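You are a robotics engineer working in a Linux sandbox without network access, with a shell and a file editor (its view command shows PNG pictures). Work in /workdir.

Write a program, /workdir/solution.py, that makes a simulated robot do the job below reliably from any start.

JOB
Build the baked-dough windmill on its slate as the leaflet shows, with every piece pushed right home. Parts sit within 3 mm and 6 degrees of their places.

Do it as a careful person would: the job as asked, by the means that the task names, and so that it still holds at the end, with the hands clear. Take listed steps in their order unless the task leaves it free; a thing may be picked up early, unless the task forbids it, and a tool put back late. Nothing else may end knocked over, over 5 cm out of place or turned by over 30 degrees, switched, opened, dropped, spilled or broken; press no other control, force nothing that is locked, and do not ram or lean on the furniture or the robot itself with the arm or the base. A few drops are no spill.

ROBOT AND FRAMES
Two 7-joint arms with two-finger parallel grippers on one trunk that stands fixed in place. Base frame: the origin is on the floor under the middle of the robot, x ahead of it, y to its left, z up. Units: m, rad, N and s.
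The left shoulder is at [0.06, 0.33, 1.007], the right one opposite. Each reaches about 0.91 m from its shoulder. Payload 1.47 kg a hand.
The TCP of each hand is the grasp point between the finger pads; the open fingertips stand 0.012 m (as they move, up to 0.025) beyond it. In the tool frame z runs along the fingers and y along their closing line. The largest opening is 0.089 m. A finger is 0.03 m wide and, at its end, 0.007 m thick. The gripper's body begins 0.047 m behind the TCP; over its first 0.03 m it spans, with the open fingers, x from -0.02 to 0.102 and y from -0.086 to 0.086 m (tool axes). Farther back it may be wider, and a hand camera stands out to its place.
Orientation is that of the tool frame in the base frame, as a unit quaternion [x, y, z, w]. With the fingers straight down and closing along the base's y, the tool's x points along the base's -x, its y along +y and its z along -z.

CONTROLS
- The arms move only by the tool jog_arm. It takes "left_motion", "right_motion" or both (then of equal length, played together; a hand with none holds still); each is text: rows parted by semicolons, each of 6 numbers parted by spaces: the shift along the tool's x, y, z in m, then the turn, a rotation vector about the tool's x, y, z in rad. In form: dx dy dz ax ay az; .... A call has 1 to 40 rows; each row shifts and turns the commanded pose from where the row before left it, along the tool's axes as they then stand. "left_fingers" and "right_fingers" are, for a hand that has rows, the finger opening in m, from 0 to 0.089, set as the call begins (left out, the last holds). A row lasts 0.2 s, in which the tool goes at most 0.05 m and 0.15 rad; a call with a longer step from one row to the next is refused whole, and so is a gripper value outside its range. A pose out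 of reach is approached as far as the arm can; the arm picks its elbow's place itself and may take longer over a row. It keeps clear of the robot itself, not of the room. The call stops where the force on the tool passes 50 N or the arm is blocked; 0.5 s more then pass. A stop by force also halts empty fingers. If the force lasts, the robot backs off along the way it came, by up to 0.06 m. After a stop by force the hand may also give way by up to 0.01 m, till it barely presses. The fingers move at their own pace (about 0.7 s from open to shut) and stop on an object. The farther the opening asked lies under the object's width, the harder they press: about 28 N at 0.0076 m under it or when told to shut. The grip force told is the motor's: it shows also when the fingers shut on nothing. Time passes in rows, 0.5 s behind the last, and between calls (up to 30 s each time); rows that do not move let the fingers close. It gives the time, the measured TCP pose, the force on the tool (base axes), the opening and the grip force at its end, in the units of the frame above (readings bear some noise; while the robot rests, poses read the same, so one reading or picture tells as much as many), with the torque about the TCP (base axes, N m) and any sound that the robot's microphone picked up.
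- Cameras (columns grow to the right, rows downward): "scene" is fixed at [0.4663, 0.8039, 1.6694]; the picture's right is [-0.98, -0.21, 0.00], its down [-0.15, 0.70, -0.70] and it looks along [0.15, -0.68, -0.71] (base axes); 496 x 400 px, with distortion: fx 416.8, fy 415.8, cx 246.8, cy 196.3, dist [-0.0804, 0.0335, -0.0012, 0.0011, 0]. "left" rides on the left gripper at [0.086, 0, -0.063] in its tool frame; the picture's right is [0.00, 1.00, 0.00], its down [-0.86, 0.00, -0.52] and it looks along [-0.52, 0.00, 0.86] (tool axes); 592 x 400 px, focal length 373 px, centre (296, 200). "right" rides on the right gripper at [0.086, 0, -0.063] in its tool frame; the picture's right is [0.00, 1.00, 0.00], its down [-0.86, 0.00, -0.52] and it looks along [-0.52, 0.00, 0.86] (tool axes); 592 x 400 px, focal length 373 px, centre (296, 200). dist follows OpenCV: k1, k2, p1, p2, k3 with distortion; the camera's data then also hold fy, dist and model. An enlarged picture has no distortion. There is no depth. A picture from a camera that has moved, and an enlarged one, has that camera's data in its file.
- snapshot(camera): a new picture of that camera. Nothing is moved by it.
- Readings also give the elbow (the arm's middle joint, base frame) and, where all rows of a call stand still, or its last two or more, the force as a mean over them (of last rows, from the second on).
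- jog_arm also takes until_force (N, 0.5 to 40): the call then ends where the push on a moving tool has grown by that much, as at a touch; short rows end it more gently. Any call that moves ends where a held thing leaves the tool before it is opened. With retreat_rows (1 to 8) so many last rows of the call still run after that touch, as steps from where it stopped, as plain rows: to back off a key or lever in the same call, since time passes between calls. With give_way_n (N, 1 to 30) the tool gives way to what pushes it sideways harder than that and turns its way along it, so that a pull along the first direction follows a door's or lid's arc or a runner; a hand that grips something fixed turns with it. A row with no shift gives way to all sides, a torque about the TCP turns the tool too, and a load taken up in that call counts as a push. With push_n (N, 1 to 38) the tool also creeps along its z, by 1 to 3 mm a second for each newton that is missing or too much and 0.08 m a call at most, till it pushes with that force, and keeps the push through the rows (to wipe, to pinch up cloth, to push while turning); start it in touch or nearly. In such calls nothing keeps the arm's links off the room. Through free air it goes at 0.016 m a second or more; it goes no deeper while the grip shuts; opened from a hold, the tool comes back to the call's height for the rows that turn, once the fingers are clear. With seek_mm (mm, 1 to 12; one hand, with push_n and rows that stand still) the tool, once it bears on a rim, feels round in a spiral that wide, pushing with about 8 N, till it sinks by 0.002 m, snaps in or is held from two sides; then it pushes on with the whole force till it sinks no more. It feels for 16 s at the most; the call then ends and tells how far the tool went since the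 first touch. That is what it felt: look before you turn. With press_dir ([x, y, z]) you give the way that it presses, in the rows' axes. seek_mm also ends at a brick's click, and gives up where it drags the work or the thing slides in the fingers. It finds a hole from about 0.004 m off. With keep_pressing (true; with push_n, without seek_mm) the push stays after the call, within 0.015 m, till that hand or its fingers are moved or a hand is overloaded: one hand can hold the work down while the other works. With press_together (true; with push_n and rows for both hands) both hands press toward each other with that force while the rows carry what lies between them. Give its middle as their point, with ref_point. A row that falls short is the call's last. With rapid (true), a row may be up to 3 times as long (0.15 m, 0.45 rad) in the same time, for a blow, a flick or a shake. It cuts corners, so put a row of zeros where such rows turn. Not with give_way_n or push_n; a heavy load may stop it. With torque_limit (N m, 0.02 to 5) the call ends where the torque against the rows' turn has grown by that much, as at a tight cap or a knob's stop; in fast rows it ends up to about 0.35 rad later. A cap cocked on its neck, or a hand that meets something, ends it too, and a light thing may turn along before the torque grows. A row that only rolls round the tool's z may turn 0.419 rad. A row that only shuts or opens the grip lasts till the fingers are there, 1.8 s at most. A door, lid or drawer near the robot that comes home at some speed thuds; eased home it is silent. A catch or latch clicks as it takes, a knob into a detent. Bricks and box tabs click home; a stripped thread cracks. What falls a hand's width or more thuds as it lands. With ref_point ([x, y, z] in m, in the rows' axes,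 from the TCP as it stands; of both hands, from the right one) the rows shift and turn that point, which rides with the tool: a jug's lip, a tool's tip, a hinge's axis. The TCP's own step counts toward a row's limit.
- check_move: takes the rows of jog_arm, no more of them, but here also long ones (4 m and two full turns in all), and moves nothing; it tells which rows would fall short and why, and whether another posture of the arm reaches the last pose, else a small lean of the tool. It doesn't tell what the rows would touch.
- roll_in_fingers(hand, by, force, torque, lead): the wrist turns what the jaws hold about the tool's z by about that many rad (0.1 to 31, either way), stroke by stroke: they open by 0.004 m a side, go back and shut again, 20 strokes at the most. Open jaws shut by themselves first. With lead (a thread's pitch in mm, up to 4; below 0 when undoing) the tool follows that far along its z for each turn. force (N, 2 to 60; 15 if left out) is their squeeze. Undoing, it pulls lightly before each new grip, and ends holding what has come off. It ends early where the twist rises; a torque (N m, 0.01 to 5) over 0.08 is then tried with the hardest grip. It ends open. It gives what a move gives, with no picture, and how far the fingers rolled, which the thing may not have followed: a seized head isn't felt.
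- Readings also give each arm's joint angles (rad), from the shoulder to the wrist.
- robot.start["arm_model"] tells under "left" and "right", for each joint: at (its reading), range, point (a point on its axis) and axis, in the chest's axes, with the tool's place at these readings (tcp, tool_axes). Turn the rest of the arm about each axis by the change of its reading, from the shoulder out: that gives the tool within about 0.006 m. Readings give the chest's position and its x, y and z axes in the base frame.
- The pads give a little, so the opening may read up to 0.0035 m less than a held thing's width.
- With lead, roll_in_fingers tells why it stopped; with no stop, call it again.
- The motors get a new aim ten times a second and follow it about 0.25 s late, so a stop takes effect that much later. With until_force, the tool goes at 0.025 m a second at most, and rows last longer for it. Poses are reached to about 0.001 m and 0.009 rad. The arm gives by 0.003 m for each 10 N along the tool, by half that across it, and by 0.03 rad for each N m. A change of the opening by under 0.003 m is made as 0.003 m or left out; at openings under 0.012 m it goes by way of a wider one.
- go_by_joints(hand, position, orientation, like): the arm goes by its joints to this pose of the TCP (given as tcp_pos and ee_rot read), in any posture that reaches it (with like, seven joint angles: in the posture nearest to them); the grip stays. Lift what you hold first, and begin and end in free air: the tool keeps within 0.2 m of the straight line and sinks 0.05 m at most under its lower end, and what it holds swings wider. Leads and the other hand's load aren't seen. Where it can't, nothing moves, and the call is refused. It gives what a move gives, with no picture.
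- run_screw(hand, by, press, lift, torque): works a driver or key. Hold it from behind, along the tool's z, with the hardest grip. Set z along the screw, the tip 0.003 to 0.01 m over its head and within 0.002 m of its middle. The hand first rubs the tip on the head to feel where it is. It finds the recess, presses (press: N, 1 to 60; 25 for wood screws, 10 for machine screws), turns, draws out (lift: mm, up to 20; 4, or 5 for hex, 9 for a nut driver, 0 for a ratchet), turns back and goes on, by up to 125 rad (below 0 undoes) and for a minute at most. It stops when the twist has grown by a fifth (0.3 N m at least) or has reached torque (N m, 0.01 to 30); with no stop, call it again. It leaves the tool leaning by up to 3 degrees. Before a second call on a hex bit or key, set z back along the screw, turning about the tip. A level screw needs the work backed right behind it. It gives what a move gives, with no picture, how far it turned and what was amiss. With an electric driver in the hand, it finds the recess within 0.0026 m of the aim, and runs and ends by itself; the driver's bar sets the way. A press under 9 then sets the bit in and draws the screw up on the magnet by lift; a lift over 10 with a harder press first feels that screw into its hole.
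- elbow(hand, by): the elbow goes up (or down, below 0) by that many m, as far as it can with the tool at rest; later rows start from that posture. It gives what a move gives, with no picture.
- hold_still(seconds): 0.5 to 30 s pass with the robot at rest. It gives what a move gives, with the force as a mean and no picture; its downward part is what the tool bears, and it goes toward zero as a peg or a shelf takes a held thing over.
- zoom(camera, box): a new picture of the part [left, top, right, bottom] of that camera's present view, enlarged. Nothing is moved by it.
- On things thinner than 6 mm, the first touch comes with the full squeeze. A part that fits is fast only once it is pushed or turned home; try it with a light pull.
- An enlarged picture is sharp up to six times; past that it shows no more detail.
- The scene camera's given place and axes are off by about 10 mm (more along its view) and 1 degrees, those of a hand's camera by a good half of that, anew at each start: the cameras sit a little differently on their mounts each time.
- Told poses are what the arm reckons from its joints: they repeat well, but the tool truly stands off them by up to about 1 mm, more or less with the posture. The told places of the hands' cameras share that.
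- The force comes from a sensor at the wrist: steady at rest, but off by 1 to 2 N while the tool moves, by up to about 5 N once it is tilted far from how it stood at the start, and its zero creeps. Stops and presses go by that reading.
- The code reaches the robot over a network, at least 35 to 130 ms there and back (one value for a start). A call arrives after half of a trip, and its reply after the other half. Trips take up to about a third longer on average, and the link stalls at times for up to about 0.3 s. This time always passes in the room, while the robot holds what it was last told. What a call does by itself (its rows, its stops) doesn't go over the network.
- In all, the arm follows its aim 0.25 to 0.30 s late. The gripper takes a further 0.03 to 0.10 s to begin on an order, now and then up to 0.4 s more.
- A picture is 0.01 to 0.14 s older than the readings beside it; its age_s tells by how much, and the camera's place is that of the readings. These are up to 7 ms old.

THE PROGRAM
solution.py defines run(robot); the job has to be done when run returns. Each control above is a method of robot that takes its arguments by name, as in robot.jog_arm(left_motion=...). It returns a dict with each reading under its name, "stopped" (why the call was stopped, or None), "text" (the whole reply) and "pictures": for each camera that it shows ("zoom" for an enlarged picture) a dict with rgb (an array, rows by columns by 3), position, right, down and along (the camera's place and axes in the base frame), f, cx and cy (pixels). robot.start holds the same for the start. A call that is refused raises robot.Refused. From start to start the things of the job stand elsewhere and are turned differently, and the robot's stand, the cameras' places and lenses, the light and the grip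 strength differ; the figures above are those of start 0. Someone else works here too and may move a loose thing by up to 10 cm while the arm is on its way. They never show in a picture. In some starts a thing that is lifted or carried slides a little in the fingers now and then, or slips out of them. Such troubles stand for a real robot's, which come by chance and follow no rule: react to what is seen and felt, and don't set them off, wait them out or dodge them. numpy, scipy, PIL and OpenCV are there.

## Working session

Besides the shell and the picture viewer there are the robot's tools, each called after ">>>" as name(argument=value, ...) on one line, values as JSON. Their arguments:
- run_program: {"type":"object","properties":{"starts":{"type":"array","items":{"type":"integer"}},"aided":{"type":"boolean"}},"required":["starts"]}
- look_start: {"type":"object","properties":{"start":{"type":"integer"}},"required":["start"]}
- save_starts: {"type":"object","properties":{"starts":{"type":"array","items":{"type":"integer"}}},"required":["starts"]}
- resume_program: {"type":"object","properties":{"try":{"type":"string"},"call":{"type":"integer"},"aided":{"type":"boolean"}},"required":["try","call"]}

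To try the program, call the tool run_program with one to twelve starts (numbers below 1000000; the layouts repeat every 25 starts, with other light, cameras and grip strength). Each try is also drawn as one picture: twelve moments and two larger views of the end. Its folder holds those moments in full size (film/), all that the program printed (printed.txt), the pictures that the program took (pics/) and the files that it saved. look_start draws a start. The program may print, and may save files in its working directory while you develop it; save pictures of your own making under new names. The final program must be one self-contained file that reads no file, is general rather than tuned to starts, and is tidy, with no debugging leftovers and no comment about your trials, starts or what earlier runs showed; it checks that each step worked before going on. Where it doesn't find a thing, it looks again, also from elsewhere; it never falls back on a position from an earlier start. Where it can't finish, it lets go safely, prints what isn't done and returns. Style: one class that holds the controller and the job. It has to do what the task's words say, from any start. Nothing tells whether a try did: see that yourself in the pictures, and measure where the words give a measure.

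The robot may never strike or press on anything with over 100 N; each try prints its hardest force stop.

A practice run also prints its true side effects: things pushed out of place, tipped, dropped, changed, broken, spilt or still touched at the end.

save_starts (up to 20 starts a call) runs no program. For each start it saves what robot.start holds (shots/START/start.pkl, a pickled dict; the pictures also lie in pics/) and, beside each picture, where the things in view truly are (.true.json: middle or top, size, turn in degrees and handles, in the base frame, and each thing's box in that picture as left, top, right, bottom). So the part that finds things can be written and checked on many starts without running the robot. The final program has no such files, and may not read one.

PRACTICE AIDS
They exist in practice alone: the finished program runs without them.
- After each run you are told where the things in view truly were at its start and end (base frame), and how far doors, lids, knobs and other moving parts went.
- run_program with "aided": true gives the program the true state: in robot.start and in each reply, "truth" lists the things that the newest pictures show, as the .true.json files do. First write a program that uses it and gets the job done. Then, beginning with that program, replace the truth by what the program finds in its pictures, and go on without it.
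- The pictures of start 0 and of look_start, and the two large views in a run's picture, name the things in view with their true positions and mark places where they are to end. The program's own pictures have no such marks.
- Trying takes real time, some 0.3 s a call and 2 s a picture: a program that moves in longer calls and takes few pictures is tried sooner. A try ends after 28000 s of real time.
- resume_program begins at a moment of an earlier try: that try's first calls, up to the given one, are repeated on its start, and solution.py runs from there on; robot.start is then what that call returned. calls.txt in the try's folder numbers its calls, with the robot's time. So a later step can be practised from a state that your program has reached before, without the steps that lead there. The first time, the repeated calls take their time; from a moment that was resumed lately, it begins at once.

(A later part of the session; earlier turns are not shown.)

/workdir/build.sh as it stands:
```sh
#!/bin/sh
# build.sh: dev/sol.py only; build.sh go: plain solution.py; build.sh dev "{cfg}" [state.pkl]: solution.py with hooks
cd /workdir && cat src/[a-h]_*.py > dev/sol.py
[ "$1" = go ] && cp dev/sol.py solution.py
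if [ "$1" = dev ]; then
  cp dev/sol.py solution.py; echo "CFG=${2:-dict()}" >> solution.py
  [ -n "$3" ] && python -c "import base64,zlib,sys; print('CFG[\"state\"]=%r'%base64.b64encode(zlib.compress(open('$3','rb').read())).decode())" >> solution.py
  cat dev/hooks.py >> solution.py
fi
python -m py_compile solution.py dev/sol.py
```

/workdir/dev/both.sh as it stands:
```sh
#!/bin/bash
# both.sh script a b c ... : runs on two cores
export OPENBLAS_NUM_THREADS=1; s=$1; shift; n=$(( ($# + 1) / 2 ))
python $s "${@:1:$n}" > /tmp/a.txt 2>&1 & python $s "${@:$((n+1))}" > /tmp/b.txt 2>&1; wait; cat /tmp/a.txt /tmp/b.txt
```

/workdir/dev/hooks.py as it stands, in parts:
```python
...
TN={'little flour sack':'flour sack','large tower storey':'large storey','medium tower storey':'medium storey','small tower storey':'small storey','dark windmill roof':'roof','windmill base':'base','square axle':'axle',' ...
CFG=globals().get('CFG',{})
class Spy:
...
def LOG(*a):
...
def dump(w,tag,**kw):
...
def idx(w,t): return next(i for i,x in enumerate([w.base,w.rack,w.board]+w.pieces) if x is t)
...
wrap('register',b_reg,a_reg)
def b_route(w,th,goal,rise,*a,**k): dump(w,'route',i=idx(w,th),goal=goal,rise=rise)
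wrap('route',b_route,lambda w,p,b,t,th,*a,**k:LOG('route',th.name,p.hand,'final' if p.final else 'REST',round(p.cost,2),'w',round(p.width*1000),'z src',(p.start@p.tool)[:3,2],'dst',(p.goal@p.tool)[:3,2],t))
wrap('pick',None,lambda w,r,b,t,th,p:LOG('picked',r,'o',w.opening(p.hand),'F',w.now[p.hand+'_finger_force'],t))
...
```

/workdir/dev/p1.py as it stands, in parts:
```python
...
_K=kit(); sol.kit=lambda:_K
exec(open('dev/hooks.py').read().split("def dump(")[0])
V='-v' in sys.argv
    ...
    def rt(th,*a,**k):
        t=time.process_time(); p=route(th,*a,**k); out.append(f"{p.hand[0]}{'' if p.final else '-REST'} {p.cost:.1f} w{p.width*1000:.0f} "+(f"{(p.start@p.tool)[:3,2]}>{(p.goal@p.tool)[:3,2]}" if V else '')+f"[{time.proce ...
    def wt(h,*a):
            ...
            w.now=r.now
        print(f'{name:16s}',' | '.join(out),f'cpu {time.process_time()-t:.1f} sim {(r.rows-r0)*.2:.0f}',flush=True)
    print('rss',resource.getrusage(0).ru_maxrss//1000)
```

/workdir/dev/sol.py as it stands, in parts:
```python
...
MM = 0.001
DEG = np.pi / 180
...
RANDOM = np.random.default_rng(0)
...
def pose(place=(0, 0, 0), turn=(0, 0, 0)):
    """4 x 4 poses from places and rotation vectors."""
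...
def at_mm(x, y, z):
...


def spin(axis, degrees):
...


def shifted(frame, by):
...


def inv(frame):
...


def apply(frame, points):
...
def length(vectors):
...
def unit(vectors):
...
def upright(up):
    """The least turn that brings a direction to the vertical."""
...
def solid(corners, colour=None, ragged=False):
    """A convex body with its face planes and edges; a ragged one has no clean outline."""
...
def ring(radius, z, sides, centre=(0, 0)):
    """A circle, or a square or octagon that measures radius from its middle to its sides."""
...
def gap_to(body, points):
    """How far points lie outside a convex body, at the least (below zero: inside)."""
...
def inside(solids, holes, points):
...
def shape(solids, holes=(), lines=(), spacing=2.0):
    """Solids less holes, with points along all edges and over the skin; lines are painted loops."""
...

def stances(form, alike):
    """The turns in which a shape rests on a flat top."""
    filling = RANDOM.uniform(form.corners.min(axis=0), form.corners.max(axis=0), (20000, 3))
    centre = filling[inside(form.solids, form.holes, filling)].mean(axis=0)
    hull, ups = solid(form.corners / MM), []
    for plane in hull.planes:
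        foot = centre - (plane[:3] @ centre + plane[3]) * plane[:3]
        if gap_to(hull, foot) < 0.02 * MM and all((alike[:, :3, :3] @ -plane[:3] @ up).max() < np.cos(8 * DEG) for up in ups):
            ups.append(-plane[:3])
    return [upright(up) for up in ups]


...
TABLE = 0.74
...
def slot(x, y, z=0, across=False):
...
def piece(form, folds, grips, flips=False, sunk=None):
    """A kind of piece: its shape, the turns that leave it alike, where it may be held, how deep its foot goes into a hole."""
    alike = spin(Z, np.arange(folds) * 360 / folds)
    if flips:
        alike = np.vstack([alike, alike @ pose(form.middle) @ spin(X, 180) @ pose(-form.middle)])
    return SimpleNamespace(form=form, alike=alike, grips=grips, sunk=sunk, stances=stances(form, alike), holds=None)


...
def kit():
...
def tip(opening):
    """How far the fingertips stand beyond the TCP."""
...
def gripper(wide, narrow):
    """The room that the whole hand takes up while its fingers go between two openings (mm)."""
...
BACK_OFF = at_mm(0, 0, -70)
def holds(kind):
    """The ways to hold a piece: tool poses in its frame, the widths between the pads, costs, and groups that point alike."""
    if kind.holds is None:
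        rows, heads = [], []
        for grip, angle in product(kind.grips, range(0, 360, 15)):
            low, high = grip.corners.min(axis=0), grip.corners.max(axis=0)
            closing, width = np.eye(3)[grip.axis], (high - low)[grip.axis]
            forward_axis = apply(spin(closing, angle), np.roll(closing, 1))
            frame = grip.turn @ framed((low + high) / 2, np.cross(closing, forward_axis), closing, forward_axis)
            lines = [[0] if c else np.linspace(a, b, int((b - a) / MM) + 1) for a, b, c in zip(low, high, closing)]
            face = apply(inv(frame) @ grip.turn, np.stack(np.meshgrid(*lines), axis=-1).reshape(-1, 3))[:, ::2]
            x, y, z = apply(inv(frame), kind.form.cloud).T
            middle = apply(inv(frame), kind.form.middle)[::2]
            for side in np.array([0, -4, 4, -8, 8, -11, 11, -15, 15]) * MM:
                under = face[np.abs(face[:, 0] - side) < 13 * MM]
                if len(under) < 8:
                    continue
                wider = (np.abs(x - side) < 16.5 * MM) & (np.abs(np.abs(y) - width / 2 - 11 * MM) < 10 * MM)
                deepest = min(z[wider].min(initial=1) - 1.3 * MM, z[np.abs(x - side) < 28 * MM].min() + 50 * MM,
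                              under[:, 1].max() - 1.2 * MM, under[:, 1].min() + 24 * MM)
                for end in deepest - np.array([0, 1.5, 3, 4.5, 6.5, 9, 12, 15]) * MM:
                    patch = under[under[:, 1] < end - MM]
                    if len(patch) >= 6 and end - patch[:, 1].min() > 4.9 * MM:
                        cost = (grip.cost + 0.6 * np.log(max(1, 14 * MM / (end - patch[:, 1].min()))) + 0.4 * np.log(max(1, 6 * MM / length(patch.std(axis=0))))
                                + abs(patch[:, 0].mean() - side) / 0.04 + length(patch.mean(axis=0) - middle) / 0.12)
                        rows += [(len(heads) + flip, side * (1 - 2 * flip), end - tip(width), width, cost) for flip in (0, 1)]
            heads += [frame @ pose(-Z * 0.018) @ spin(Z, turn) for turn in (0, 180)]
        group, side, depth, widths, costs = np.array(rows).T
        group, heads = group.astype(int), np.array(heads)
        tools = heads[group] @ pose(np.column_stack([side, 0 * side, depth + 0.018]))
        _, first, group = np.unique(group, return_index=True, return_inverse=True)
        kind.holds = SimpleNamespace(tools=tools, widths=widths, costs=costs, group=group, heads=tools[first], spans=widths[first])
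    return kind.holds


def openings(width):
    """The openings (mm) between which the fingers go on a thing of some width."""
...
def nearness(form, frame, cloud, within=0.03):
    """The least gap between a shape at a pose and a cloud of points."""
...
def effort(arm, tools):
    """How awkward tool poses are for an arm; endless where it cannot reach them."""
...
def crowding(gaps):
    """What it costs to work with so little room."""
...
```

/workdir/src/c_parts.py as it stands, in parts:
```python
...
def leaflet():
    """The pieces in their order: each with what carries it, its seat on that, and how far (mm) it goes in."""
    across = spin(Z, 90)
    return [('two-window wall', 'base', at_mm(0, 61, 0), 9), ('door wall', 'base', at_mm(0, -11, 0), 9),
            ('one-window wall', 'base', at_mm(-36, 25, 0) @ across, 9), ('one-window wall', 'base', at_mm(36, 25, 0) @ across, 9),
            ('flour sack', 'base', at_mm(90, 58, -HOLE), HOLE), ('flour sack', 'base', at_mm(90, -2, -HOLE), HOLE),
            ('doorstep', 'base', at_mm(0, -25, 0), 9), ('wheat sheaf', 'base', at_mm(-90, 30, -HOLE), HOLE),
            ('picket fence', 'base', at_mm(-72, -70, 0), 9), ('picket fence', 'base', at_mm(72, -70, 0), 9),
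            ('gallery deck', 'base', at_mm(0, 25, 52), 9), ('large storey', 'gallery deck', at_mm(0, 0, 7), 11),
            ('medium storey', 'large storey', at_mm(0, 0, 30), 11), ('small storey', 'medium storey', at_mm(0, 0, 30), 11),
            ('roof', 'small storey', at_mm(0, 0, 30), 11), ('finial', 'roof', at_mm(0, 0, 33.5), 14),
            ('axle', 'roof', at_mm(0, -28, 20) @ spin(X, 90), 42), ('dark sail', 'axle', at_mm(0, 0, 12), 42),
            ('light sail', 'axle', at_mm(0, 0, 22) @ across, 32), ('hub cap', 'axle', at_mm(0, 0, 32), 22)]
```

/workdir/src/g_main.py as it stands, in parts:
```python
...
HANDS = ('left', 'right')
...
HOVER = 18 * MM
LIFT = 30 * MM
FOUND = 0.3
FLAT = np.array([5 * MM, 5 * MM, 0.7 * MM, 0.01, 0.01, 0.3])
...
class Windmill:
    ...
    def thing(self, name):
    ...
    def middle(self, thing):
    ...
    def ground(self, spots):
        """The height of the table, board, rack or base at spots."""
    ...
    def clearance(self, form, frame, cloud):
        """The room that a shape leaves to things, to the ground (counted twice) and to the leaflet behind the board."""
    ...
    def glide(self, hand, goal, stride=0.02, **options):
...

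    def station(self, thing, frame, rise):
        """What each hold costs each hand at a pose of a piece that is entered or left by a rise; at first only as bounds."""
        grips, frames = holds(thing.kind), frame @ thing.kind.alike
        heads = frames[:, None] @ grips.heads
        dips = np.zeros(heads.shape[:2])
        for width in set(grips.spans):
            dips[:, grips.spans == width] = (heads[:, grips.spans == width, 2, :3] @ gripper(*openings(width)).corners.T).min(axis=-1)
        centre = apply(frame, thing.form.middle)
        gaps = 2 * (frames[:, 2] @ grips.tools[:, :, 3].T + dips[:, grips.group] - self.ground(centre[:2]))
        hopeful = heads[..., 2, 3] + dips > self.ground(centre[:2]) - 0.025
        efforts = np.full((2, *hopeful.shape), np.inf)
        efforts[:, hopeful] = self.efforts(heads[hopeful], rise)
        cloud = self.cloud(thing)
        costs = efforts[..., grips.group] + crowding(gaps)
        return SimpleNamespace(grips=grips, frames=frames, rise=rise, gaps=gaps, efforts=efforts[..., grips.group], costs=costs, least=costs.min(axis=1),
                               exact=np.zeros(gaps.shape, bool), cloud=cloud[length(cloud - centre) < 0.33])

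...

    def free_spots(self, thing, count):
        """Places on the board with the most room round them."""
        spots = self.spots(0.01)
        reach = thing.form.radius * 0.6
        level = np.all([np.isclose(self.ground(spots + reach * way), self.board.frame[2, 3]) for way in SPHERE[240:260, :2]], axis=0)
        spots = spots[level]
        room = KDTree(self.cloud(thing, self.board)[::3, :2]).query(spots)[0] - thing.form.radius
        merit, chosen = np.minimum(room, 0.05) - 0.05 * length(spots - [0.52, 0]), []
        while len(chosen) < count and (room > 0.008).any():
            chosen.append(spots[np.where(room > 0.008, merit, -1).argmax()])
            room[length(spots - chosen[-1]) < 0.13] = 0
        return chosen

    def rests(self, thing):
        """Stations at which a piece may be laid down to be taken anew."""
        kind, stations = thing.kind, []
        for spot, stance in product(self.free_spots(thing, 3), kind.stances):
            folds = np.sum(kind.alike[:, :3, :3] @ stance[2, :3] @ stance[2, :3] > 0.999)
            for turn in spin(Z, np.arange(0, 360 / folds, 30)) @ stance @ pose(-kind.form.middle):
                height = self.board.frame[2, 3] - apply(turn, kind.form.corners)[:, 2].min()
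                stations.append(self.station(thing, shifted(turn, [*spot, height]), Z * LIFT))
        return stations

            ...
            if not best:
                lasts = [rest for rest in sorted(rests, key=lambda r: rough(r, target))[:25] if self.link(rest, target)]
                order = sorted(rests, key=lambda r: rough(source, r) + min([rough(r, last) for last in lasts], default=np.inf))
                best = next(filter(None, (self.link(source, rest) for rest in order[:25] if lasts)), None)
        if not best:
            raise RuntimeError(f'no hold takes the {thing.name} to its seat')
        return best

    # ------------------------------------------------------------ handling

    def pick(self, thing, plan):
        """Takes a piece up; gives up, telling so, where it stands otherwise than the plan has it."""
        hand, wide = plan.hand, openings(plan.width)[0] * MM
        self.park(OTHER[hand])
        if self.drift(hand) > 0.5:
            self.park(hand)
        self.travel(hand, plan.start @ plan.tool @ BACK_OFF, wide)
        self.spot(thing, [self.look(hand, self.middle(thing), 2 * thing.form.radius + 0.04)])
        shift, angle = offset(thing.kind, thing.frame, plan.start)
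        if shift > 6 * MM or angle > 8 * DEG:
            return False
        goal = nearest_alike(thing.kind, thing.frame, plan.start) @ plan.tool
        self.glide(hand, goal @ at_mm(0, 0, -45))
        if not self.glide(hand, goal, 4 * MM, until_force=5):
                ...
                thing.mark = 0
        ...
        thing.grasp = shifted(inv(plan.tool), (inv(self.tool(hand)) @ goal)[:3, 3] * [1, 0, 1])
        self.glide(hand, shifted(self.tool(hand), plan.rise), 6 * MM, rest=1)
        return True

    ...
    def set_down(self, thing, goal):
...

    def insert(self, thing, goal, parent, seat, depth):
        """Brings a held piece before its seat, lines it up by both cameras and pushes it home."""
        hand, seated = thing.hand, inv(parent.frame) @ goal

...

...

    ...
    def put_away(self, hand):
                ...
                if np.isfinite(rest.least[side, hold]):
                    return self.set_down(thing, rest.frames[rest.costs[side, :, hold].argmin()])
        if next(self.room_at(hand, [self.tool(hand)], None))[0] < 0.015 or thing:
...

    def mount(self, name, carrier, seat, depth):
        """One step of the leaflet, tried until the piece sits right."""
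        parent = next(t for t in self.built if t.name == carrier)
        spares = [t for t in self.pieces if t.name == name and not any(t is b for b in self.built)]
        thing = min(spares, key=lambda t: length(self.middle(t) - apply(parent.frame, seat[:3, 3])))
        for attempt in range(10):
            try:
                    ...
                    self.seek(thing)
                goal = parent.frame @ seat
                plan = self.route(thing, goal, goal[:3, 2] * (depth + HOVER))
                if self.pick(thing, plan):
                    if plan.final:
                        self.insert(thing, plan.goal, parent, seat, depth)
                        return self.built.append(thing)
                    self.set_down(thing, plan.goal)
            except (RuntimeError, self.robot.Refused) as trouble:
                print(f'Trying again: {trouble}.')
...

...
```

```bash
cd /workdir && python - <<'EOF'
s=open('src/c_parts.py').read()
s=s.replace("""    return [('two-window wall', 'base', at_mm(0, 61, 0), 9), ('door wall', 'base', at_mm(0, -11, 0), 9),
            ('one-window wall', 'base', at_mm(-36, 25, 0) @ across, 9), ('one-window wall', 'base', at_mm(36, 25, 0) @ across, 9),""",
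"""    return [('two-window wall', 'base', at_mm(0, 61.5, 0), 9), ('door wall', 'base', at_mm(0, -11.5, 0), 9),
            ('one-window wall', 'base', at_mm(-36.3, 25, 0) @ across, 52), ('one-window wall', 'base', at_mm(36.3, 25, 0) @ across, 52),""")
open('src/c_parts.py','w').write(s)
EOF
./build.sh; timeout 580 dev/both.sh dev/p1.py 100 103 105 106 110 111 | cut -c1-200
```

```text
===== 100 [ 0.76 -0.08  0.78]
two-window wall  FAILED Trying again: no hold takes the two-window wall to its seat. cpu 0.2 sim 0
door wall        l 2.6 w8 [0.3] | 2eyes cpu 1.5 sim 38
one-window wall  l 1.6 w8 [0.9] | 2eyes cpu 1.8 sim 49
one-window wall  l 2.5 w8 [0.6] | 2eyes cpu 1.7 sim 60
flour sack       r 2.6 w30 [1.5] | 2eyes cpu 2.8 sim 50
flour sack       r 1.8 w30 [1.4] | 2eyes cpu 2.4 sim 42
doorstep         l-REST 0.8 w36 [3.3] | l 3.4 w36 [0.2] | 2eyes cpu 5.0 sim 63
wheat sheaf      r 1.2 w40 [0.2] | 2eyes cpu 1.1 sim 45
picket fence     l 0.5 w8 [0.6] | 2eyes cpu 1.6 sim 48
picket fence     r 0.8 w8 [0.4] | 2eyes cpu 1.7 sim 48
gallery deck     r 1.6 w36 [0.1] | 2eyes cpu 1.3 sim 43
large storey     r 1.6 w30 [0.2] | 2eyes cpu 1.2 sim 44
medium storey    r 1.6 w25 [0.2] | 2eyes cpu 1.1 sim 43
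small storey     r 1.6 w22 [0.2] | 2eyes cpu 1.1 sim 44
roof             r 0.9 w56 [0.2] | 2eyes cpu 1.4 sim 42
finial           l 3.2 w17 [1.2] | 2eyes cpu 2.4 sim 47
axle             r 3.0 w18 [2.1] | 2eyes cpu 3.4 sim 48
dark sail        l 3.8 w32 [0.7] | 2eyes cpu 2.6 sim 44
light sail       r 4.0 w32 [1.3] | 2eyes cpu 4.6 sim 46
hub cap          l 2.4 w26 [15.6] | 2eyes cpu 17.1 sim 60
rss 502
===== 103 [0.76 0.02 0.77]
two-window wall  FAILED Trying again: no hold takes the two-window wall to its seat. cpu 0.0 sim 0
door wall        l 1.5 w8 [0.1] | 2eyes cpu 1.1 sim 33
one-window wall  l 1.1 w8 [0.1] | 2eyes cpu 0.9 sim 41
one-window wall  l 1.2 w8 [0.5] | 2eyes cpu 1.5 sim 43
flour sack       r 2.5 w30 [0.6] | 2eyes cpu 1.8 sim 49
flour sack       r 1.8 w30 [1.1] | 2eyes cpu 2.1 sim 45
doorstep         l 4.0 w36 [0.2] | 2eyes cpu 1.4 sim 50
wheat sheaf      l 1.0 w40 [0.1] | 2eyes cpu 1.1 sim 43
picket fence     l 0.2 w8 [0.1] | 2eyes cpu 2.0 sim 55
picket fence     l 0.9 w8 [0.3] | 2eyes cpu 1.3 sim 43
gallery deck     r 1.7 w36 [0.1] | 2eyes cpu 1.2 sim 50
large storey     r 1.9 w30 [0.1] | 2eyes cpu 1.1 sim 48
medium storey    r 2.2 w25 [0.1] | 2eyes cpu 1.4 sim 57
small storey     r 2.0 w22 [0.0] | 2eyes cpu 1.2 sim 55
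roof             r 1.6 w56 [0.1] | 2eyes cpu 1.3 sim 43
finial           l 2.5 w17 [1.1] | 2eyes cpu 2.2 sim 44
axle             l 3.1 w18 [3.2] | 2eyes cpu 4.2 sim 45
dark sail        l 3.8 w32 [0.6] | 2eyes cpu 2.5 sim 51
light sail       r 4.1 w32 [0.4] | 2eyes cpu 3.4 sim 60
hub cap          l 2.6 w26 [24.1] | 2eyes cpu 25.8 sim 50
rss 503
===== 105 [ 0.66 -0.03  0.77]
two-window wall  l 1.2 w8 [0.3] | 2eyes cpu 1.2 sim 31
door wall        l 0.6 w8 [0.0] | 2eyes cpu 1.0 sim 41
one-window wall  l 0.7 w8 [0.1] | 2eyes cpu 1.1 sim 46
one-window wall  l 0.6 w8 [0.3] | 2eyes cpu 1.3 sim 45
flour sack       r 1.3 w30 [2.4] | 2eyes cpu 3.4 sim 44
flour sack       r 1.2 w30 [3.4] | 2eyes cpu 6.3 sim 54
doorstep         l-REST 2.9 w36 [3.7] | r 1.9 w36 [0.3] | 2eyes cpu 5.9 sim 92
wheat sheaf      l 0.9 w40 [0.1] | 2eyes cpu 1.5 sim 48
picket fence     l 0.2 w8 [0.3] | ONE-EYE cpu 5.7 sim 31
picket fence     l 0.2 w8 [0.1] | 2eyes cpu 1.8 sim 47
gallery deck     r 0.9 w36 [0.0] | 2eyes cpu 1.1 sim 48
large storey     r 1.1 w30 [0.0] | 2eyes cpu 1.0 sim 42
medium storey    r 1.1 w25 [0.0] | 2eyes cpu 1.0 sim 38
small storey     r 1.1 w22 [0.0] | 2eyes cpu 1.1 sim 50
roof             l 0.6 w56 [0.1] | 2eyes cpu 1.0 sim 40
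finial           l 2.1 w17 [3.8] | 2eyes cpu 5.2 sim 46
axle             l 3.1 w18 [3.7] | 2eyes cpu 5.1 sim 50
dark sail        l 2.5 w32 [1.5] | 2eyes cpu 3.7 sim 48
light sail       r 3.0 w32 [3.7] | 2eyes cpu 6.7 sim 44
hub cap          l 2.9 w26 [13.3] | 2eyes cpu 15.9 sim 58
rss 503
===== 106 [0.66 0.02 0.77]
two-window wall  l 0.9 w8 [0.2] | 2eyes cpu 1.2 sim 31
door wall        l 0.4 w8 [0.2] | 2eyes cpu 3.0 sim 48
one-window wall  l 0.3 w8 [0.2] | 2eyes cpu 1.6 sim 55
one-window wall  l 0.7 w8 [0.2] | 2eyes cpu 1.2 sim 45
flour sack       r 1.9 w30 [3.3] | 2eyes cpu 5.3 sim 47
flour sack       r 1.2 w30 [3.2] | 2eyes cpu 5.7 sim 56
/workdir/dev/sol.py:1470: RuntimeWarning: invalid value encountered in scalar subtract
  second = self.link(rest, target, 2 * worst - rough(source, rest))
doorstep         r-REST 3.9 w36 [7.3] | l-REST 1.1 w36 [4.1] | r 4.5 w36 [0.2] | 2eyes cpu 13.9 sim 114
wheat sheaf      l 0.6 w40 [0.2] | 2eyes cpu 3.1 sim 46
picket fence     l 0.8 w8 [1.2] | ONE-EYE cpu 6.3 sim 33
picket fence     l 0.2 w8 [0.1] | 2eyes cpu 2.4 sim 32
gallery deck     r 1.0 w36 [0.1] | 2eyes cpu 1.1 sim 52
large storey     r 1.1 w30 [0.2] | 2eyes cpu 1.1 sim 41
medium storey    r 1.3 w25 [0.2] | 2eyes cpu 1.1 sim 39
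small storey     r 1.1 w22 [0.2] | 2eyes cpu 1.0 sim 38
roof             r 0.7 w56 [0.1] | 2eyes cpu 1.2 sim 40
finial           l 1.9 w17 [3.0] | 2eyes cpu 4.1 sim 52
axle             l 3.1 w18 [3.5] | 2eyes cpu 4.9 sim 49
dark sail        l 2.4 w32 [1.4] | 2eyes cpu 3.6 sim 47
light sail       r 3.1 w32 [4.0] | 2eyes cpu 6.1 sim 48
hub cap          r 2.3 w26 [35.8] | 2eyes cpu 37.3 sim 44
rss 540
===== 110 [0.71 0.07 0.77]
two-window wall  l 1.9 w80 [0.1] | 2eyes cpu 1.0 sim 30
door wall        l 0.6 w8 [0.0] | 2eyes cpu 1.1 sim 37
one-window wall  l 0.6 w8 [0.1] | 2eyes cpu 1.1 sim 43
one-window wall  l 0.6 w8 [0.2] | 2eyes cpu 1.1 sim 46
flour sack       r 2.6 w30 [1.2] | 2eyes cpu 2.5 sim 50
flour sack       r 1.9 w30 [2.1] | 2eyes cpu 4.1 sim 54
doorstep         l-REST 1.4 w36 [6.0] | l-REST 1.0 w36 [3.0] | r 3.4 w36 [0.2] | 2eyes cpu 11.1 sim 95
wheat sheaf      l 0.9 w40 [0.1] | 2eyes cpu 1.9 sim 46
picket fence     l 0.2 w8 [0.3] | 2eyes cpu 1.2 sim 43
picket fence     l 0.2 w8 [0.3] | 2eyes cpu 1.4 sim 40
gallery deck     l 1.6 w36 [0.1] | 2eyes cpu 1.0 sim 42
large storey     r 1.7 w30 [0.0] | 2eyes cpu 1.0 sim 47
medium storey    r 1.9 w25 [0.1] | 2eyes cpu 1.2 sim 56
small storey     l 1.1 w22 [0.0] | 2eyes cpu 1.3 sim 48
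roof             r 1.3 w56 [0.1] | 2eyes cpu 1.5 sim 52
finial           l 2.1 w17 [2.7] | 2eyes cpu 4.0 sim 51
axle             l 3.0 w18 [2.7] | 2eyes cpu 3.7 sim 47
dark sail        l 3.9 w32 [1.3] | 2eyes cpu 3.3 sim 54
light sail       r 4.1 w32 [1.5] | 2eyes cpu 4.2 sim 48
hub cap          l 3.0 w26 [14.8] | 2eyes cpu 16.8 sim 41
rss 556
===== 111 [0.66 0.07 0.77]
two-window wall  l 0.7 w8 [0.0] | 2eyes cpu 0.9 sim 30
door wall        l 0.3 w8 [0.0] | 2eyes cpu 2.0 sim 47
one-window wall  l 0.3 w8 [0.0] | 2eyes cpu 1.2 sim 60
one-window wall  l 0.7 w8 [0.2] | 2eyes cpu 1.3 sim 63
flour sack       r 1.9 w30 [2.4] | 2eyes cpu 4.1 sim 47
flour sack       r 1.2 w30 [3.0] | 2eyes cpu 4.8 sim 45
doorstep         l-REST 3.8 w36 [5.7] | l-REST 1.2 w36 [3.5] | r 3.8 w36 [0.2] | 2eyes cpu 11.6 sim 115
wheat sheaf      l 0.6 w40 [0.1] | 2eyes cpu 1.9 sim 46
picket fence     l 0.2 w8 [0.1] | 2eyes cpu 3.1 sim 44
picket fence     l 0.2 w8 [0.3] | 2eyes cpu 3.2 sim 40
gallery deck     l 0.9 w36 [0.0] | 2eyes cpu 1.1 sim 39
large storey     r 1.3 w30 [0.1] | 2eyes cpu 1.1 sim 49
medium storey    r 1.5 w25 [0.0] | 2eyes cpu 1.1 sim 43
small storey     l 1.0 w22 [0.0] | 2eyes cpu 1.2 sim 44
roof             r 1.0 w56 [0.1] | 2eyes cpu 1.5 sim 50
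finial           l 1.9 w17 [3.1] | 2eyes cpu 4.2 sim 50
axle             l 2.9 w18 [3.2] | 2eyes cpu 4.2 sim 49
dark sail        l 2.8 w32 [1.5] | 2eyes cpu 3.0 sim 51
light sail       r 3.1 w32 [2.9] | 2eyes cpu 5.5 sim 50
hub cap          r 3.7 w26 [19.4] | 2eyes cpu 21.1 sim 43
rss 560
```

```bash
cd /workdir && python - <<'EOF'
s=open('src/f_plan.py').read()
s=s.replace("""            lines = [[0] if c""","""            both = [frame @ pose(-Z * 0.018) @ spin(Z, turn) for turn in (0, 180)]
            fresh = []
            for flip, head in enumerate(both):
                if not any(np.abs(kind.alike @ head - known).max(axis=(1, 2)).min() < 1e-5 and span == width for known, span in zip(heads, spans)):
                    fresh.append((len(heads), flip))
                    heads.append(head)
                    spans.append(width)
            lines = [[0] if c""")
s=s.replace("rows, heads = [], []","rows, heads, spans = [], [], []")
s=s.replace("for side in np.array([0, -4, 4, -8, 8, -11, 11, -15, 15]) * MM:","for side in np.array([0, -4, 4, -8, 8, -11, 11, -15, 15]) * MM if fresh else ():")
s=s.replace("rows += [(len(heads) + flip, side * (1 - 2 * flip), end - tip(width), width, cost) for flip in (0, 1)]\n            heads += [frame @ pose(-Z * 0.018) @ spin(Z, turn) for turn in (0, 180)]\n",
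"rows += [(number, side * (1 - 2 * flip), end - tip(width), width, cost) for number, flip in fresh]\n")
open('src/f_plan.py','w').write(s)

s=open('src/g_main.py').read()
old=s[s.index("    def station("):s.index("    def free_spots(")]
new='''    def station(self, thing, frame, rise, cloud):
        """What each hold costs each hand at a pose of a piece that is entered or left by a rise; at first only as bounds."""
        grips, frames, up = holds(thing.kind), frame @ thing.kind.alike, unit(rise)
        heads = frames[:, None] @ grips.heads
        floor = max((apply(frame, thing.form.corners) @ up).min(), self.ground(apply(frame, thing.form.middle)[:2]) if up[2] > 0.9 else -np.inf)
        dips = np.full(heads.shape[:2], -floor)
        for width in set(grips.spans):
            dips[:, grips.spans == width] += (up @ heads[:, grips.spans == width, :3, :3] @ gripper(*openings(width)).corners.T).min(axis=-1)
        gaps = np.float32(2 * (up @ frames[:, :3] @ grips.tools[:, :, 3].T + dips[:, grips.group]))
        hopeful = heads[..., :3, 3] @ up + dips > -0.025
        efforts = np.full((2, *hopeful.shape), np.inf, np.float32)
        efforts[:, hopeful] = self.efforts(heads[hopeful], rise)
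        return SimpleNamespace(grips=grips, frames=frames, rise=rise, cloud=cloud, gaps=gaps, efforts=efforts, exact=np.zeros(gaps.shape, bool),
                               least=(efforts[..., grips.group] + crowding(gaps)).min(axis=1), seat=None)

    def efforts(self, tools, rise):
        poses = np.vstack([tools, tools @ BACK_OFF, shifted(tools, rise)])
        slant = 0.3 * np.arccos(np.clip(-tools[:, :3, 2] @ unit(rise), -1, 1))
        return [effort(self.arms[hand], poses).reshape(3, -1).max(axis=0) + slant for hand in HANDS]

    def best_turn(self, station, side, hold):
        return (station.efforts[side, :, station.grips.group[hold]] + crowding(station.gaps[:, hold])).argmin()

    def probe(self, station, side, hold):
        """Makes the cost of a hold at a station exact; tells whether it was so already."""
        grips, turn = station.grips, self.best_turn(station, side, hold)
        if station.exact[turn, hold]:
            return True
        tool, form = station.frames[turn] @ grips.tools[hold], gripper(*openings(grips.widths[hold]))
        gap = station.gaps[turn, hold]
        for frame, slack in ((tool, 0), (tool @ at_mm(0, 0, -18), 0), (tool @ at_mm(0, 0, -40), MM), (tool @ BACK_OFF, 8 * MM),
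                             (shifted(tool, station.rise / 2), 0), (shifted(tool, station.rise), MM)):
            if gap > -3 * MM:
                gap = min(gap, self.clearance(form, frame, station.cloud) - slack)
        kin = np.flatnonzero(grips.group == grips.group[hold])
        station.gaps[turn, kin] = np.minimum(station.gaps[turn, kin], np.where(station.exact[turn, kin], np.inf,
                                                                              gap + length((grips.tools[kin] - grips.tools[hold])[:, :3, 3])))
        station.exact[turn, hold] = True
        station.least[:, kin] = (station.efforts[:, :, grips.group[hold], None] + crowding(station.gaps[:, kin])).min(axis=1)
        return False

    def link(self, source, target, worst=np.inf):
        """The cheapest hold that serves at two stations, or None."""
        grips, best, probes = source.grips, None, 0
        untried = np.tile(grips.costs, (2, 1))
        while probes < 3000:
            totals = untried + source.least + target.least
            side, hold = np.unravel_index(totals.argmin(), totals.shape)
            if totals[side, hold] >= (best.cost - 0.05 - 0.002 * probes if best else worst):
                break
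            cost, exact = totals[side, hold], False
            while not exact and cost < totals[side, hold] + 1:
                exact = all(self.probe(end, side, hold) for end in sorted((source, target), key=lambda end: -end.least[side, hold]))
                cost, probes = grips.costs[hold] + source.least[side, hold] + target.least[side, hold], probes + 1
            if exact:
                untried[side, hold] = np.inf
                start, goal = (end.frames[self.best_turn(end, side, hold)] for end in (source, target))
                if cost < (best.cost if best else worst) and all(np.isfinite(self.efforts((frame @ grips.tools[hold])[None], end.rise)[side])
                                                                 for frame, end in ((start, source), (goal, target))):
                    best = SimpleNamespace(cost=cost, hand=HANDS[side], tool=grips.tools[hold], width=grips.widths[hold], start=start, goal=goal, target=target)
        return best

'''
s=s.replace(old,new)
old=s[s.index("    def rests("):s.index("    # ------------------------------------------------------------ handling")]
new='''    def seat_station(self, thing, seat):
        goal = seat.parent.frame @ seat.place
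        station = self.station(thing, goal, goal[:3, 2] * (seat.depth + HOVER), self.near(goal[:3, 3], thing))
        station.seat = seat
        return station

    def near(self, place, but):
        cloud = self.cloud(but)
        return cloud[length(cloud - place) < 0.3]

    def rests(self, thing):
        """Stations at which a piece may be set down to be taken anew: on the board, or with its tab in a free slot."""
        kind, stations = thing.kind, []
        for spot in self.free_spots(thing, 3):
            cloud = self.near([*spot, TABLE], thing)
            for stance in kind.steady:
                folds = np.sum(kind.alike[:, :3, :3] @ stance[2, :3] @ stance[2, :3] > 0.999)
                for turn in spin(Z, np.arange(0, 360 / folds, 30)) @ stance @ pose(-kind.form.middle):
                    height = self.board.frame[2, 3] - apply(turn, kind.form.corners)[:, 2].min()
                    stations.append(self.station(thing, shifted(turn, [*spot, height]), Z * LIFT, cloud))
        for (x, y), turn in product(((0, -11), (-72, -70), (72, -70)), (0, 180)) if kind.sunk == 0 else ():
            place = at_mm(x, y, 0) @ spin(Z, turn)
            if nearness(kind.form, self.base.frame @ place, self.cloud(thing, self.base)) > 3 * MM:
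                stations.append(self.seat_station(thing, SimpleNamespace(parent=self.base, place=place, depth=9 * MM)))
        return stations

    def route(self, thing, seat):
        """The hold with which to take a piece: to its seat, or to a rest from which it can get there."""
        source, target = self.station(thing, thing.frame, Z * LIFT, self.near(self.middle(thing), thing)), self.seat_station(thing, seat)
        best = self.link(source, target)
        if not best or best.cost > 6:
            def rough(one, other):
                return min(99, (one.grips.costs + one.least + other.least).min())

            rests, worst = self.rests(thing), best.cost - 1 if best else 20
            for rest in sorted(rests, key=lambda r: rough(source, r) + rough(r, target))[:25]:
                second = self.link(rest, target, min(worst, 2 * worst - rough(source, rest)))
                first = second and self.link(source, rest, 2 * worst - second.cost)
                if first:
                    best, worst = first, (first.cost + second.cost) / 2
            if not best:
                lasts = [rest for rest in sorted(rests, key=lambda r: rough(r, target))[:25] if self.link(rest, target)]
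                order = sorted(rests, key=lambda r: rough(source, r) + min([rough(r, last) for last in lasts], default=np.inf))
                best = next(filter(None, (self.link(source, rest) for rest in order[:25] if lasts)), None)
        if not best:
            raise RuntimeError(f'no hold takes the {thing.name} to its seat')
        return best

'''
s=s.replace(old,new)
s=s.replace("self.glide(hand, shifted(self.tool(hand), plan.rise), 6 * MM, rest=1)","self.glide(hand, shifted(self.tool(hand), Z * LIFT), 6 * MM, rest=1)")
s=s.replace("rest.frames[rest.costs[side, :, hold].argmin()])","rest.frames[self.best_turn(rest, side, hold)])")
s=s.replace("""    def mount(self, name, carrier, seat, depth):""","""    def mount(self, name, carrier, place, depth):""")
s=s.replace("""        parent = next(t for t in self.built if t.name == carrier)
""","""        seat = SimpleNamespace(parent=next(t for t in self.built if t.name == carrier), place=place, depth=depth)
""")
s=s.replace("apply(parent.frame, seat[:3, 3])))\n        for attempt","apply(seat.parent.frame, place[:3, 3])))\n        for attempt")
s=s.replace("""                goal = parent.frame @ seat
                plan = self.route(thing, goal, goal[:3, 2] * (depth + HOVER))
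                if self.pick(thing, plan):
                    if plan.final:
                        self.insert(thing, plan.goal, parent, seat, depth)
                        return self.built.append(thing)
                    self.set_down(thing, plan.goal)
""","""                plan = self.route(thing, seat)
                if not self.pick(thing, plan):
                    continue
                if plan.target.seat:
                    self.insert(thing, plan.goal, plan.target.seat)
                else:
                    self.set_down(thing, plan.goal)
                if plan.target.seat is seat:
                    return self.built.append(thing)
""")
s=s.replace("""    def insert(self, thing, goal, parent, seat, depth):
        \"\"\"Brings a held piece before its seat, lines it up by both cameras and pushes it home.\"\"\"
        hand, seated""","""    def insert(self, thing, goal, seat):
        \"\"\"Brings a held piece before its seat, lines it up by both cameras and pushes it home.\"\"\"
        parent, seat, depth = seat.parent, seat.place, seat.depth
        hand, seated""")
open('src/g_main.py','w').write(s)

s=open('src/a_geom.py').read()
old=s[s.index("def stances("):]
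new='''def stances(form, alike, tilt=0.0):
    """The turns in which a shape rests on a flat top, and does so still when that is tilted by some angle."""
    filling = RANDOM.uniform(form.corners.min(axis=0), form.corners.max(axis=0), (20000, 3))
    centre = filling[inside(form.solids, form.holes, filling)].mean(axis=0)
    hull, ups = solid(form.corners / MM), []
    for plane in hull.planes:
        round_foot = apply(inv(upright(-plane[:3])), np.column_stack([ring(tilt, 0, 12)[:, :2], np.full(12, -1)]))
        feet = centre - (plane[:3] @ centre + plane[3]) * round_foot
        if gap_to(hull, feet).max() < 0.02 * MM and all((alike[:, :3, :3] @ -plane[:3] @ up).max() < np.cos(8 * DEG) for up in ups):
            ups.append(-plane[:3])
    return [upright(up) for up in ups]
'''
s=s.replace(old,new); open('src/a_geom.py','w').write(s)
s=open('src/c_parts.py').read()
s=s.replace("stances=stances(form, alike), holds=None)","stances=stances(form, alike), steady=stances(form, alike, 0.17), holds=None)")
open('src/c_parts.py','w').write(s)
s=open('dev/p1.py').read()
s=s.replace("""{'' if p.final else '-REST'}""","""{'' if p.target.seat is a[0] else '-SLOT' if p.target.seat else '-REST'}""")
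s=s.replace("""        print(f'{name:16s}',' | '.join(out),f'cpu {time.process_time()-t:.1f} sim {(r.rows-r0)*.2:.0f}',flush=True)""",
"""        out[:]=[o for o in out if o!='2eyes']; print(f'{name[:9]}:',' | '.join(out),f'cpu {time.process_time()-t:.0f}'*(time.process_time()-t>5),end='\\n' if V else '; ',flush=True)""")
open('dev/p1.py','w').write(s)
s=open('dev/hooks.py').read()
s=s.replace("def b_route(w,th,goal,rise,*a,**k): dump(w,'route',i=idx(w,th),goal=goal,rise=rise)\nwrap('route',b_route,lambda w,p,b,t,th,*a,**k:LOG('route',th.name,p.hand,'final' if p.final else 'REST',",
"def b_route(w,th,seat,*a,**k): dump(w,'route',i=idx(w,th))\nwrap('route',b_route,lambda w,p,b,t,th,*a,**k:LOG('route',th.name,p.hand,'final' if p.target.seat is a[0] else 'SLOT' if p.target.seat else 'REST',")
open('dev/hooks.py','w').write(s)
EOF
./build.sh; python - <<'EOF'
import sys; sys.path.insert(0,'dev')
from sol import *
np.set_printoptions(precision=2,suppress=True)
for n,k in kit().items():
    if k.grips: print(n,len(holds(k).costs),len(k.stances),[s[2,:3] for s in k.steady])
EOF
timeout 580 dev/both.sh dev/p1.py 100 103 105 106 110 111 113 114 120 123
```

```text
two-window wall 3170 4 [array([0., 1., 0.])]
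door wall 3170 4 [array([-0.,  1.,  0.])]
one-window wall 3170 5 [array([0., 1., 0.])]
flour sack 654 3 [array([0., 0., 1.]), array([ 0.,  0., -1.])]
doorstep 7596 13 [array([1., 0., 0.]), array([ 0.92, -0.  ,  0.39]), array([-0.,  1.,  0.]), array([0.  , 0.72, 0.69]), array([-0.  ,  0.59, -0.81]), array([0., 0., 1.]), array([ 0.,  0., -1.]), array([-0., -1.,  0.]), array([-0.92,  0.  ,  0.39]), array([-1.,  0.,  0.])]
wheat sheaf 703 3 [array([ 0.99, -0.  ,  0.16]), array([0., 0., 1.]), array([ 0.,  0., -1.])]
picket fence 2944 6 [array([-0.  ,  1.  , -0.01])]
gallery deck 142 4 [array([0., 0., 1.]), array([ 0.,  0., -1.])]
large storey 1648 6 [array([ 0.99,  0.  , -0.13]), array([ 0.7 ,  0.7 , -0.13]), array([0., 0., 1.]), array([ 0.,  0., -1.])]
medium storey 1608 6 [array([ 0.99,  0.  , -0.13]), array([ 0.7 ,  0.7 , -0.13]), array([0., 0., 1.]), array([ 0.,  0., -1.])]
small storey 1542 6 [array([ 0.99, -0.  , -0.13]), array([ 0.7 ,  0.7 , -0.13]), array([ 0.61, -0.  , -0.79]), array([0., 0., 1.]), array([ 0.,  0., -1.])]
roof 2654 15 [array([ 0.95, -0.31,  0.  ]), array([ 0.53, -0.03, -0.85]), array([0., 1., 0.]), array([-0.,  0., -1.]), array([0., 0., 1.]), array([-0.53, -0.03, -0.85]), array([-0.95, -0.31,  0.  ])]
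finial 160 4 [array([0., 0., 1.])]
axle 617 2 [array([1., 0., 0.])]
dark sail 812 4 [array([0., 0., 1.]), array([ 0.,  0., -1.])]
light sail 810 4 [array([0., 0., 1.]), array([ 0.,  0., -1.])]
hub cap 750 6 [array([0., 0., 1.])]
===== 100 [ 0.76 -0.08  0.78]
two-windo: l-SLOT 0.6 w8 [0.2] | r 2.0 w80 [0.0] ; door wall: l 2.6 w8 [0.2] ; one-windo: l 1.3 w8 [0.2] ; one-windo: l 2.2 w8 [0.1] ; flour sac: r 2.4 w30 [0.4] ; flour sac: r 1.9 w30 [0.5] ; doorstep: l-REST 2.7 w36 [2.1] | r 3.1 w36 [0.1] ; wheat she: r 1.2 w40 [0.1] ; picket fe: l 0.5 w8 [0.2] ; picket fe: r 0.7 w8 [0.2] ; gallery d: r 1.6 w36 [0.1] ; large sto: r 1.7 w30 [0.1] ; medium st: r 1.6 w25 [0.1] ; small sto: r 1.7 w22 [0.1] ; roof: r 0.9 w56 [0.2] ; finial: l 3.3 w17 [0.5] ; axle: l 3.6 w18 [0.4] ; dark sail: l 3.7 w32 [0.5] ; light sai: r 3.8 w32 [0.7] ; hub cap: l 2.3 w26 [1.7] ; rss 260
===== 103 [0.76 0.02 0.77]
two-windo: l-SLOT 0.3 w8 [0.1] | l 2.6 w80 [0.0] ; door wall: l 1.4 w8 [0.0] ; one-windo: l 1.1 w8 [0.1] ; one-windo: l 0.9 w8 [0.1] ; flour sac: r 2.5 w30 [0.2] ; flour sac: r 1.8 w30 [0.4] ; doorstep: l 3.9 w36 [0.1] ; wheat she: l 1.0 w40 [0.1] ; picket fe: l 0.2 w8 [0.1] ; picket fe: l 0.9 w8 [0.1] ; gallery d: r 1.7 w36 [0.0] ; large sto: r 1.7 w30 [0.0] ; medium st: r 2.0 w25 [0.0] ; small sto: r 2.1 w22 [0.0] ; roof: r 1.6 w56 [0.1] ; finial: l 2.2 w17 [0.3] ; axle: r 3.9 w18 [0.7] ; dark sail: l 3.8 w32 [0.2] ; light sai: r 4.4 w32 [0.1] ; hub cap: l 2.5 w26 [1.9] ; rss 260
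===== 105 [ 0.66 -0.03  0.77]
two-windo: l 1.1 w8 [0.0] ; door wall: l 0.6 w8 [0.0] ; one-windo: l 0.7 w8 [0.1] ; one-windo: l 0.7 w8 [0.0] ; flour sac: r 1.3 w30 [0.9] ; flour sac: r 1.2 w30 [1.5] ; doorstep: l-REST 3.0 w36 [2.3] | r 1.9 w36 [0.2] ; wheat she: l 0.9 w40 [0.1] ; picket fe: l 0.2 w8 [0.1] ; picket fe: l 0.2 w8 [0.1] ; gallery d: r 1.0 w36 [0.0] ; large sto: r 1.1 w30 [0.0] ; medium st: r 1.1 w25 [0.0] ; small sto: r 1.2 w22 [0.0] ; roof: l 0.7 w56 [0.0] ; finial: l 2.1 w17 [0.8] ; axle: r 3.3 w18 [0.5] ; dark sail: l 2.5 w32 [0.4] ; light sai: r 3.0 w32 [1.2] ; hub cap: l 2.9 w26 [2.7] cpu 5; rss 260
===== 106 [0.66 0.02 0.77]
two-windo: l 0.9 w8 [0.0] ; door wall: l 0.4 w8 [0.0] ; one-windo: l 0.3 w8 [0.0] ; one-windo: l 0.7 w8 [0.0] ; flour sac: r 1.9 w30 [0.8] ; flour sac: r 1.2 w30 [1.2] ; doorstep: r-REST 4.7 w36 [2.2] | r 6.0 w36 [0.0] ; wheat she: l 0.6 w40 [0.1] ; picket fe: l 0.8 w8 [0.2] | ONE-EYE ; picket fe: l 0.2 w8 [0.1] ; gallery d: r 1.1 w36 [0.0] ; large sto: r 1.1 w30 [0.0] ; medium st: r 1.4 w25 [0.0] ; small sto: r 1.2 w22 [0.0] ; roof: r 0.7 w56 [0.0] ; finial: l 1.9 w17 [0.7] ; axle: l 3.3 w18 [0.5] ; dark sail: l 2.3 w32 [0.3] ; light sai: r 3.5 w32 [1.1] ; hub cap: r 2.3 w26 [1.4] ; rss 261
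===== 110 [0.71 0.07 0.77]
two-windo: l 1.9 w80 [0.0] ; door wall: l 0.6 w8 [0.0] ; one-windo: l 0.6 w8 [0.1] ; one-windo: l 0.6 w8 [0.0] ; flour sac: r 2.3 w30 [0.3] ; flour sac: r 1.9 w30 [0.6] ; doorstep: l-REST 1.4 w36 [2.4] | r 5.7 w36 [0.0] ; wheat she: l 0.9 w40 [0.1] ; picket fe: l 0.2 w8 [0.1] ; picket fe: l 0.2 w8 [0.1] ; gallery d: l 1.6 w36 [0.0] ; large sto: r 1.7 w30 [0.0] ; medium st: r 1.7 w25 [0.0] ; small sto: l 1.1 w22 [0.0] ; roof: r 1.3 w56 [0.0] ; finial: l 2.1 w17 [0.7] ; axle: l 3.5 w18 [0.6] ; dark sail: l 3.9 w32 [0.4] ; light sai: r 3.6 w32 [0.3] ; hub cap: l 2.8 w26 [2.7] ; rss 265
===== 111 [0.66 0.07 0.77]
two-windo: l 0.7 w8 [0.2] ; door wall: l 0.3 w8 [0.2] ; one-windo: l 0.3 w8 [0.1] ; one-windo: l 0.6 w8 [0.0] ; flour sac: r 2.0 w30 [0.8] ; flour sac: r 1.2 w30 [1.2] ; doorstep: FAILED Trying again: no hold takes the doorstep to its seat. ; wheat she: l 0.6 w40 [0.1] ; picket fe: l 0.2 w8 [0.2] ; picket fe: l 0.2 w8 [0.1] ; gallery d: l 1.0 w36 [0.1] ; large sto: r 1.3 w30 [0.1] ; medium st: r 1.5 w25 [0.1] ; small sto: l 1.1 w22 [0.1] ; roof: r 1.0 w56 [0.2] ; finial: l 1.9 w17 [0.9] ; axle: l 3.3 w18 [0.6] ; dark sail: l 2.9 w32 [0.8] ; light sai: r 2.8 w32 [1.7] ; hub cap: l 3.8 w26 [3.7] cpu 6; rss 258
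===== 113 [ 0.66 -0.03  0.77]
two-windo: l 1.1 w8 [0.0] ; door wall: l 0.6 w8 [0.0] ; one-windo: l 0.7 w8 [0.1] ; one-windo: l 0.7 w8 [0.0] ; flour sac: r 1.3 w30 [1.1] ; flour sac: r 1.2 w30 [1.3] ; doorstep: l 4.0 w36 [0.3] ; wheat she: r 0.8 w40 [0.1] ; picket fe: l 0.2 w8 [0.1] ; picket fe: l 0.2 w8 [0.1] ; gallery d: r 1.0 w36 [0.0] ; large sto: r 1.0 w30 [0.0] ; medium st: r 1.1 w25 [0.0] ; small sto: r 1.2 w22 [0.0] ; roof: r 0.7 w56 [0.0] ; finial: l 2.1 w17 [0.7] ; axle: r 3.2 w18 [0.5] ; dark sail: l 2.4 w32 [0.4] ; light sai: r 3.0 w32 [1.2] ; hub cap: r 2.8 w26 [2.6] ; rss 259
===== 114 [0.76 0.02 0.77]
two-windo: l-SLOT 0.3 w8 [0.1] | l 2.6 w80 [0.0] ; door wall: l 1.5 w8 [0.1] ; one-windo: l 1.0 w8 [0.0] ; one-windo: l 0.9 w8 [0.0] ; flour sac: r 2.6 w30 [0.2] ; flour sac: r 1.8 w30 [0.4] ; doorstep: r 4.5 w36 [0.0] ; wheat she: l 1.0 w40 [0.1] ; picket fe: l 0.2 w8 [0.1] ; picket fe: l 0.9 w8 [0.2] ; gallery d: r 1.7 w36 [0.0] ; large sto: r 1.8 w30 [0.0] ; medium st: r 2.3 w25 [0.0] ; small sto: r 2.1 w22 [0.0] ; roof: r 1.4 w56 [0.1] ; finial: l 2.2 w17 [0.3] ; axle: r 3.3 w18 [0.4] ; dark sail: l 3.4 w32 [0.1] ; light sai: r 4.6 w32 [0.2] ; hub cap: r 2.4 w26 [1.6] ; rss 261
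===== 120 [0.61 0.12 0.77]
two-windo: l 0.3 w8 [0.0] ; door wall: l 0.6 w8 [0.0] | ONE-EYE cpu 5; one-windo: l 0.3 w8 [0.0] ; one-windo: l 0.3 w8 [0.0] ; flour sac: l 1.2 w30 [0.9] ; flour sac: l 1.8 w30 [1.5] ; doorstep: l-REST 0.9 w20 [3.2] | r-REST 1.8 w20 [2.5] | l 2.0 w36 [0.2] cpu 9; wheat she: l 0.6 w40 [0.0] ; picket fe: l 0.2 w8 [0.1] ; picket fe: l 0.4 w8 [0.1] ; gallery d: l 0.5 w36 [0.0] ; large sto: r 1.1 w30 [0.0] ; medium st: r 1.4 w25 [0.0] ; small sto: l 0.6 w22 [0.0] ; roof: l 0.5 w56 [0.0] ; finial: l 1.1 w17 [0.4] ; axle: l 3.2 w18 [0.5] ; dark sail: l 3.1 w32 [0.5] ; light sai: r 3.2 w32 [1.1] ; hub cap: l 3.6 w26 [5.5] cpu 8; rss 265
===== 123 [0.69 0.05 0.77]
two-windo: l 1.3 w8 [0.0] ; door wall: l 0.4 w8 [0.0] ; one-windo: l 0.6 w8 [0.1] ; one-windo: l 0.6 w8 [0.0] ; flour sac: r 2.0 w30 [0.4] ; flour sac: r 1.2 w30 [1.1] ; doorstep: l-REST 2.6 w20 [3.4] | l-REST 1.6 w20 [2.0] | l 1.9 w36 [0.1] cpu 10; wheat she: l 0.9 w40 [0.1] ; picket fe: l 0.2 w8 [0.1] ; picket fe: l 0.2 w8 [0.1] ; gallery d: r 1.4 w36 [0.0] ; large sto: r 1.6 w30 [0.0] ; medium st: r 1.5 w25 [0.0] ; small sto: r 1.6 w22 [0.0] ; roof: r 1.0 w56 [0.0] ; finial: l 1.9 w17 [0.6] ; axle: r 3.2 w18 [0.6] ; dark sail: l 2.4 w32 [0.4] ; light sai: r 3.4 w32 [1.2] ; hub cap: r 2.4 w26 [1.6] ; rss 265
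```

```bash
cd /workdir && sed -i 's/for attempt in range(10):/for _ in range(TRIES):/; s/^FOUND = 0.3$/FOUND = 0.3\nTRIES = 10/' src/g_main.py && sed -i "s/^CFG=globals().get('CFG',{})/CFG=globals().get('CFG',{}); TRIES=CFG.get('tries',TRIES)/" dev/hooks.py
./build.sh dev "dict(stop=6,tries=4)"
```

```text
(no output)
```

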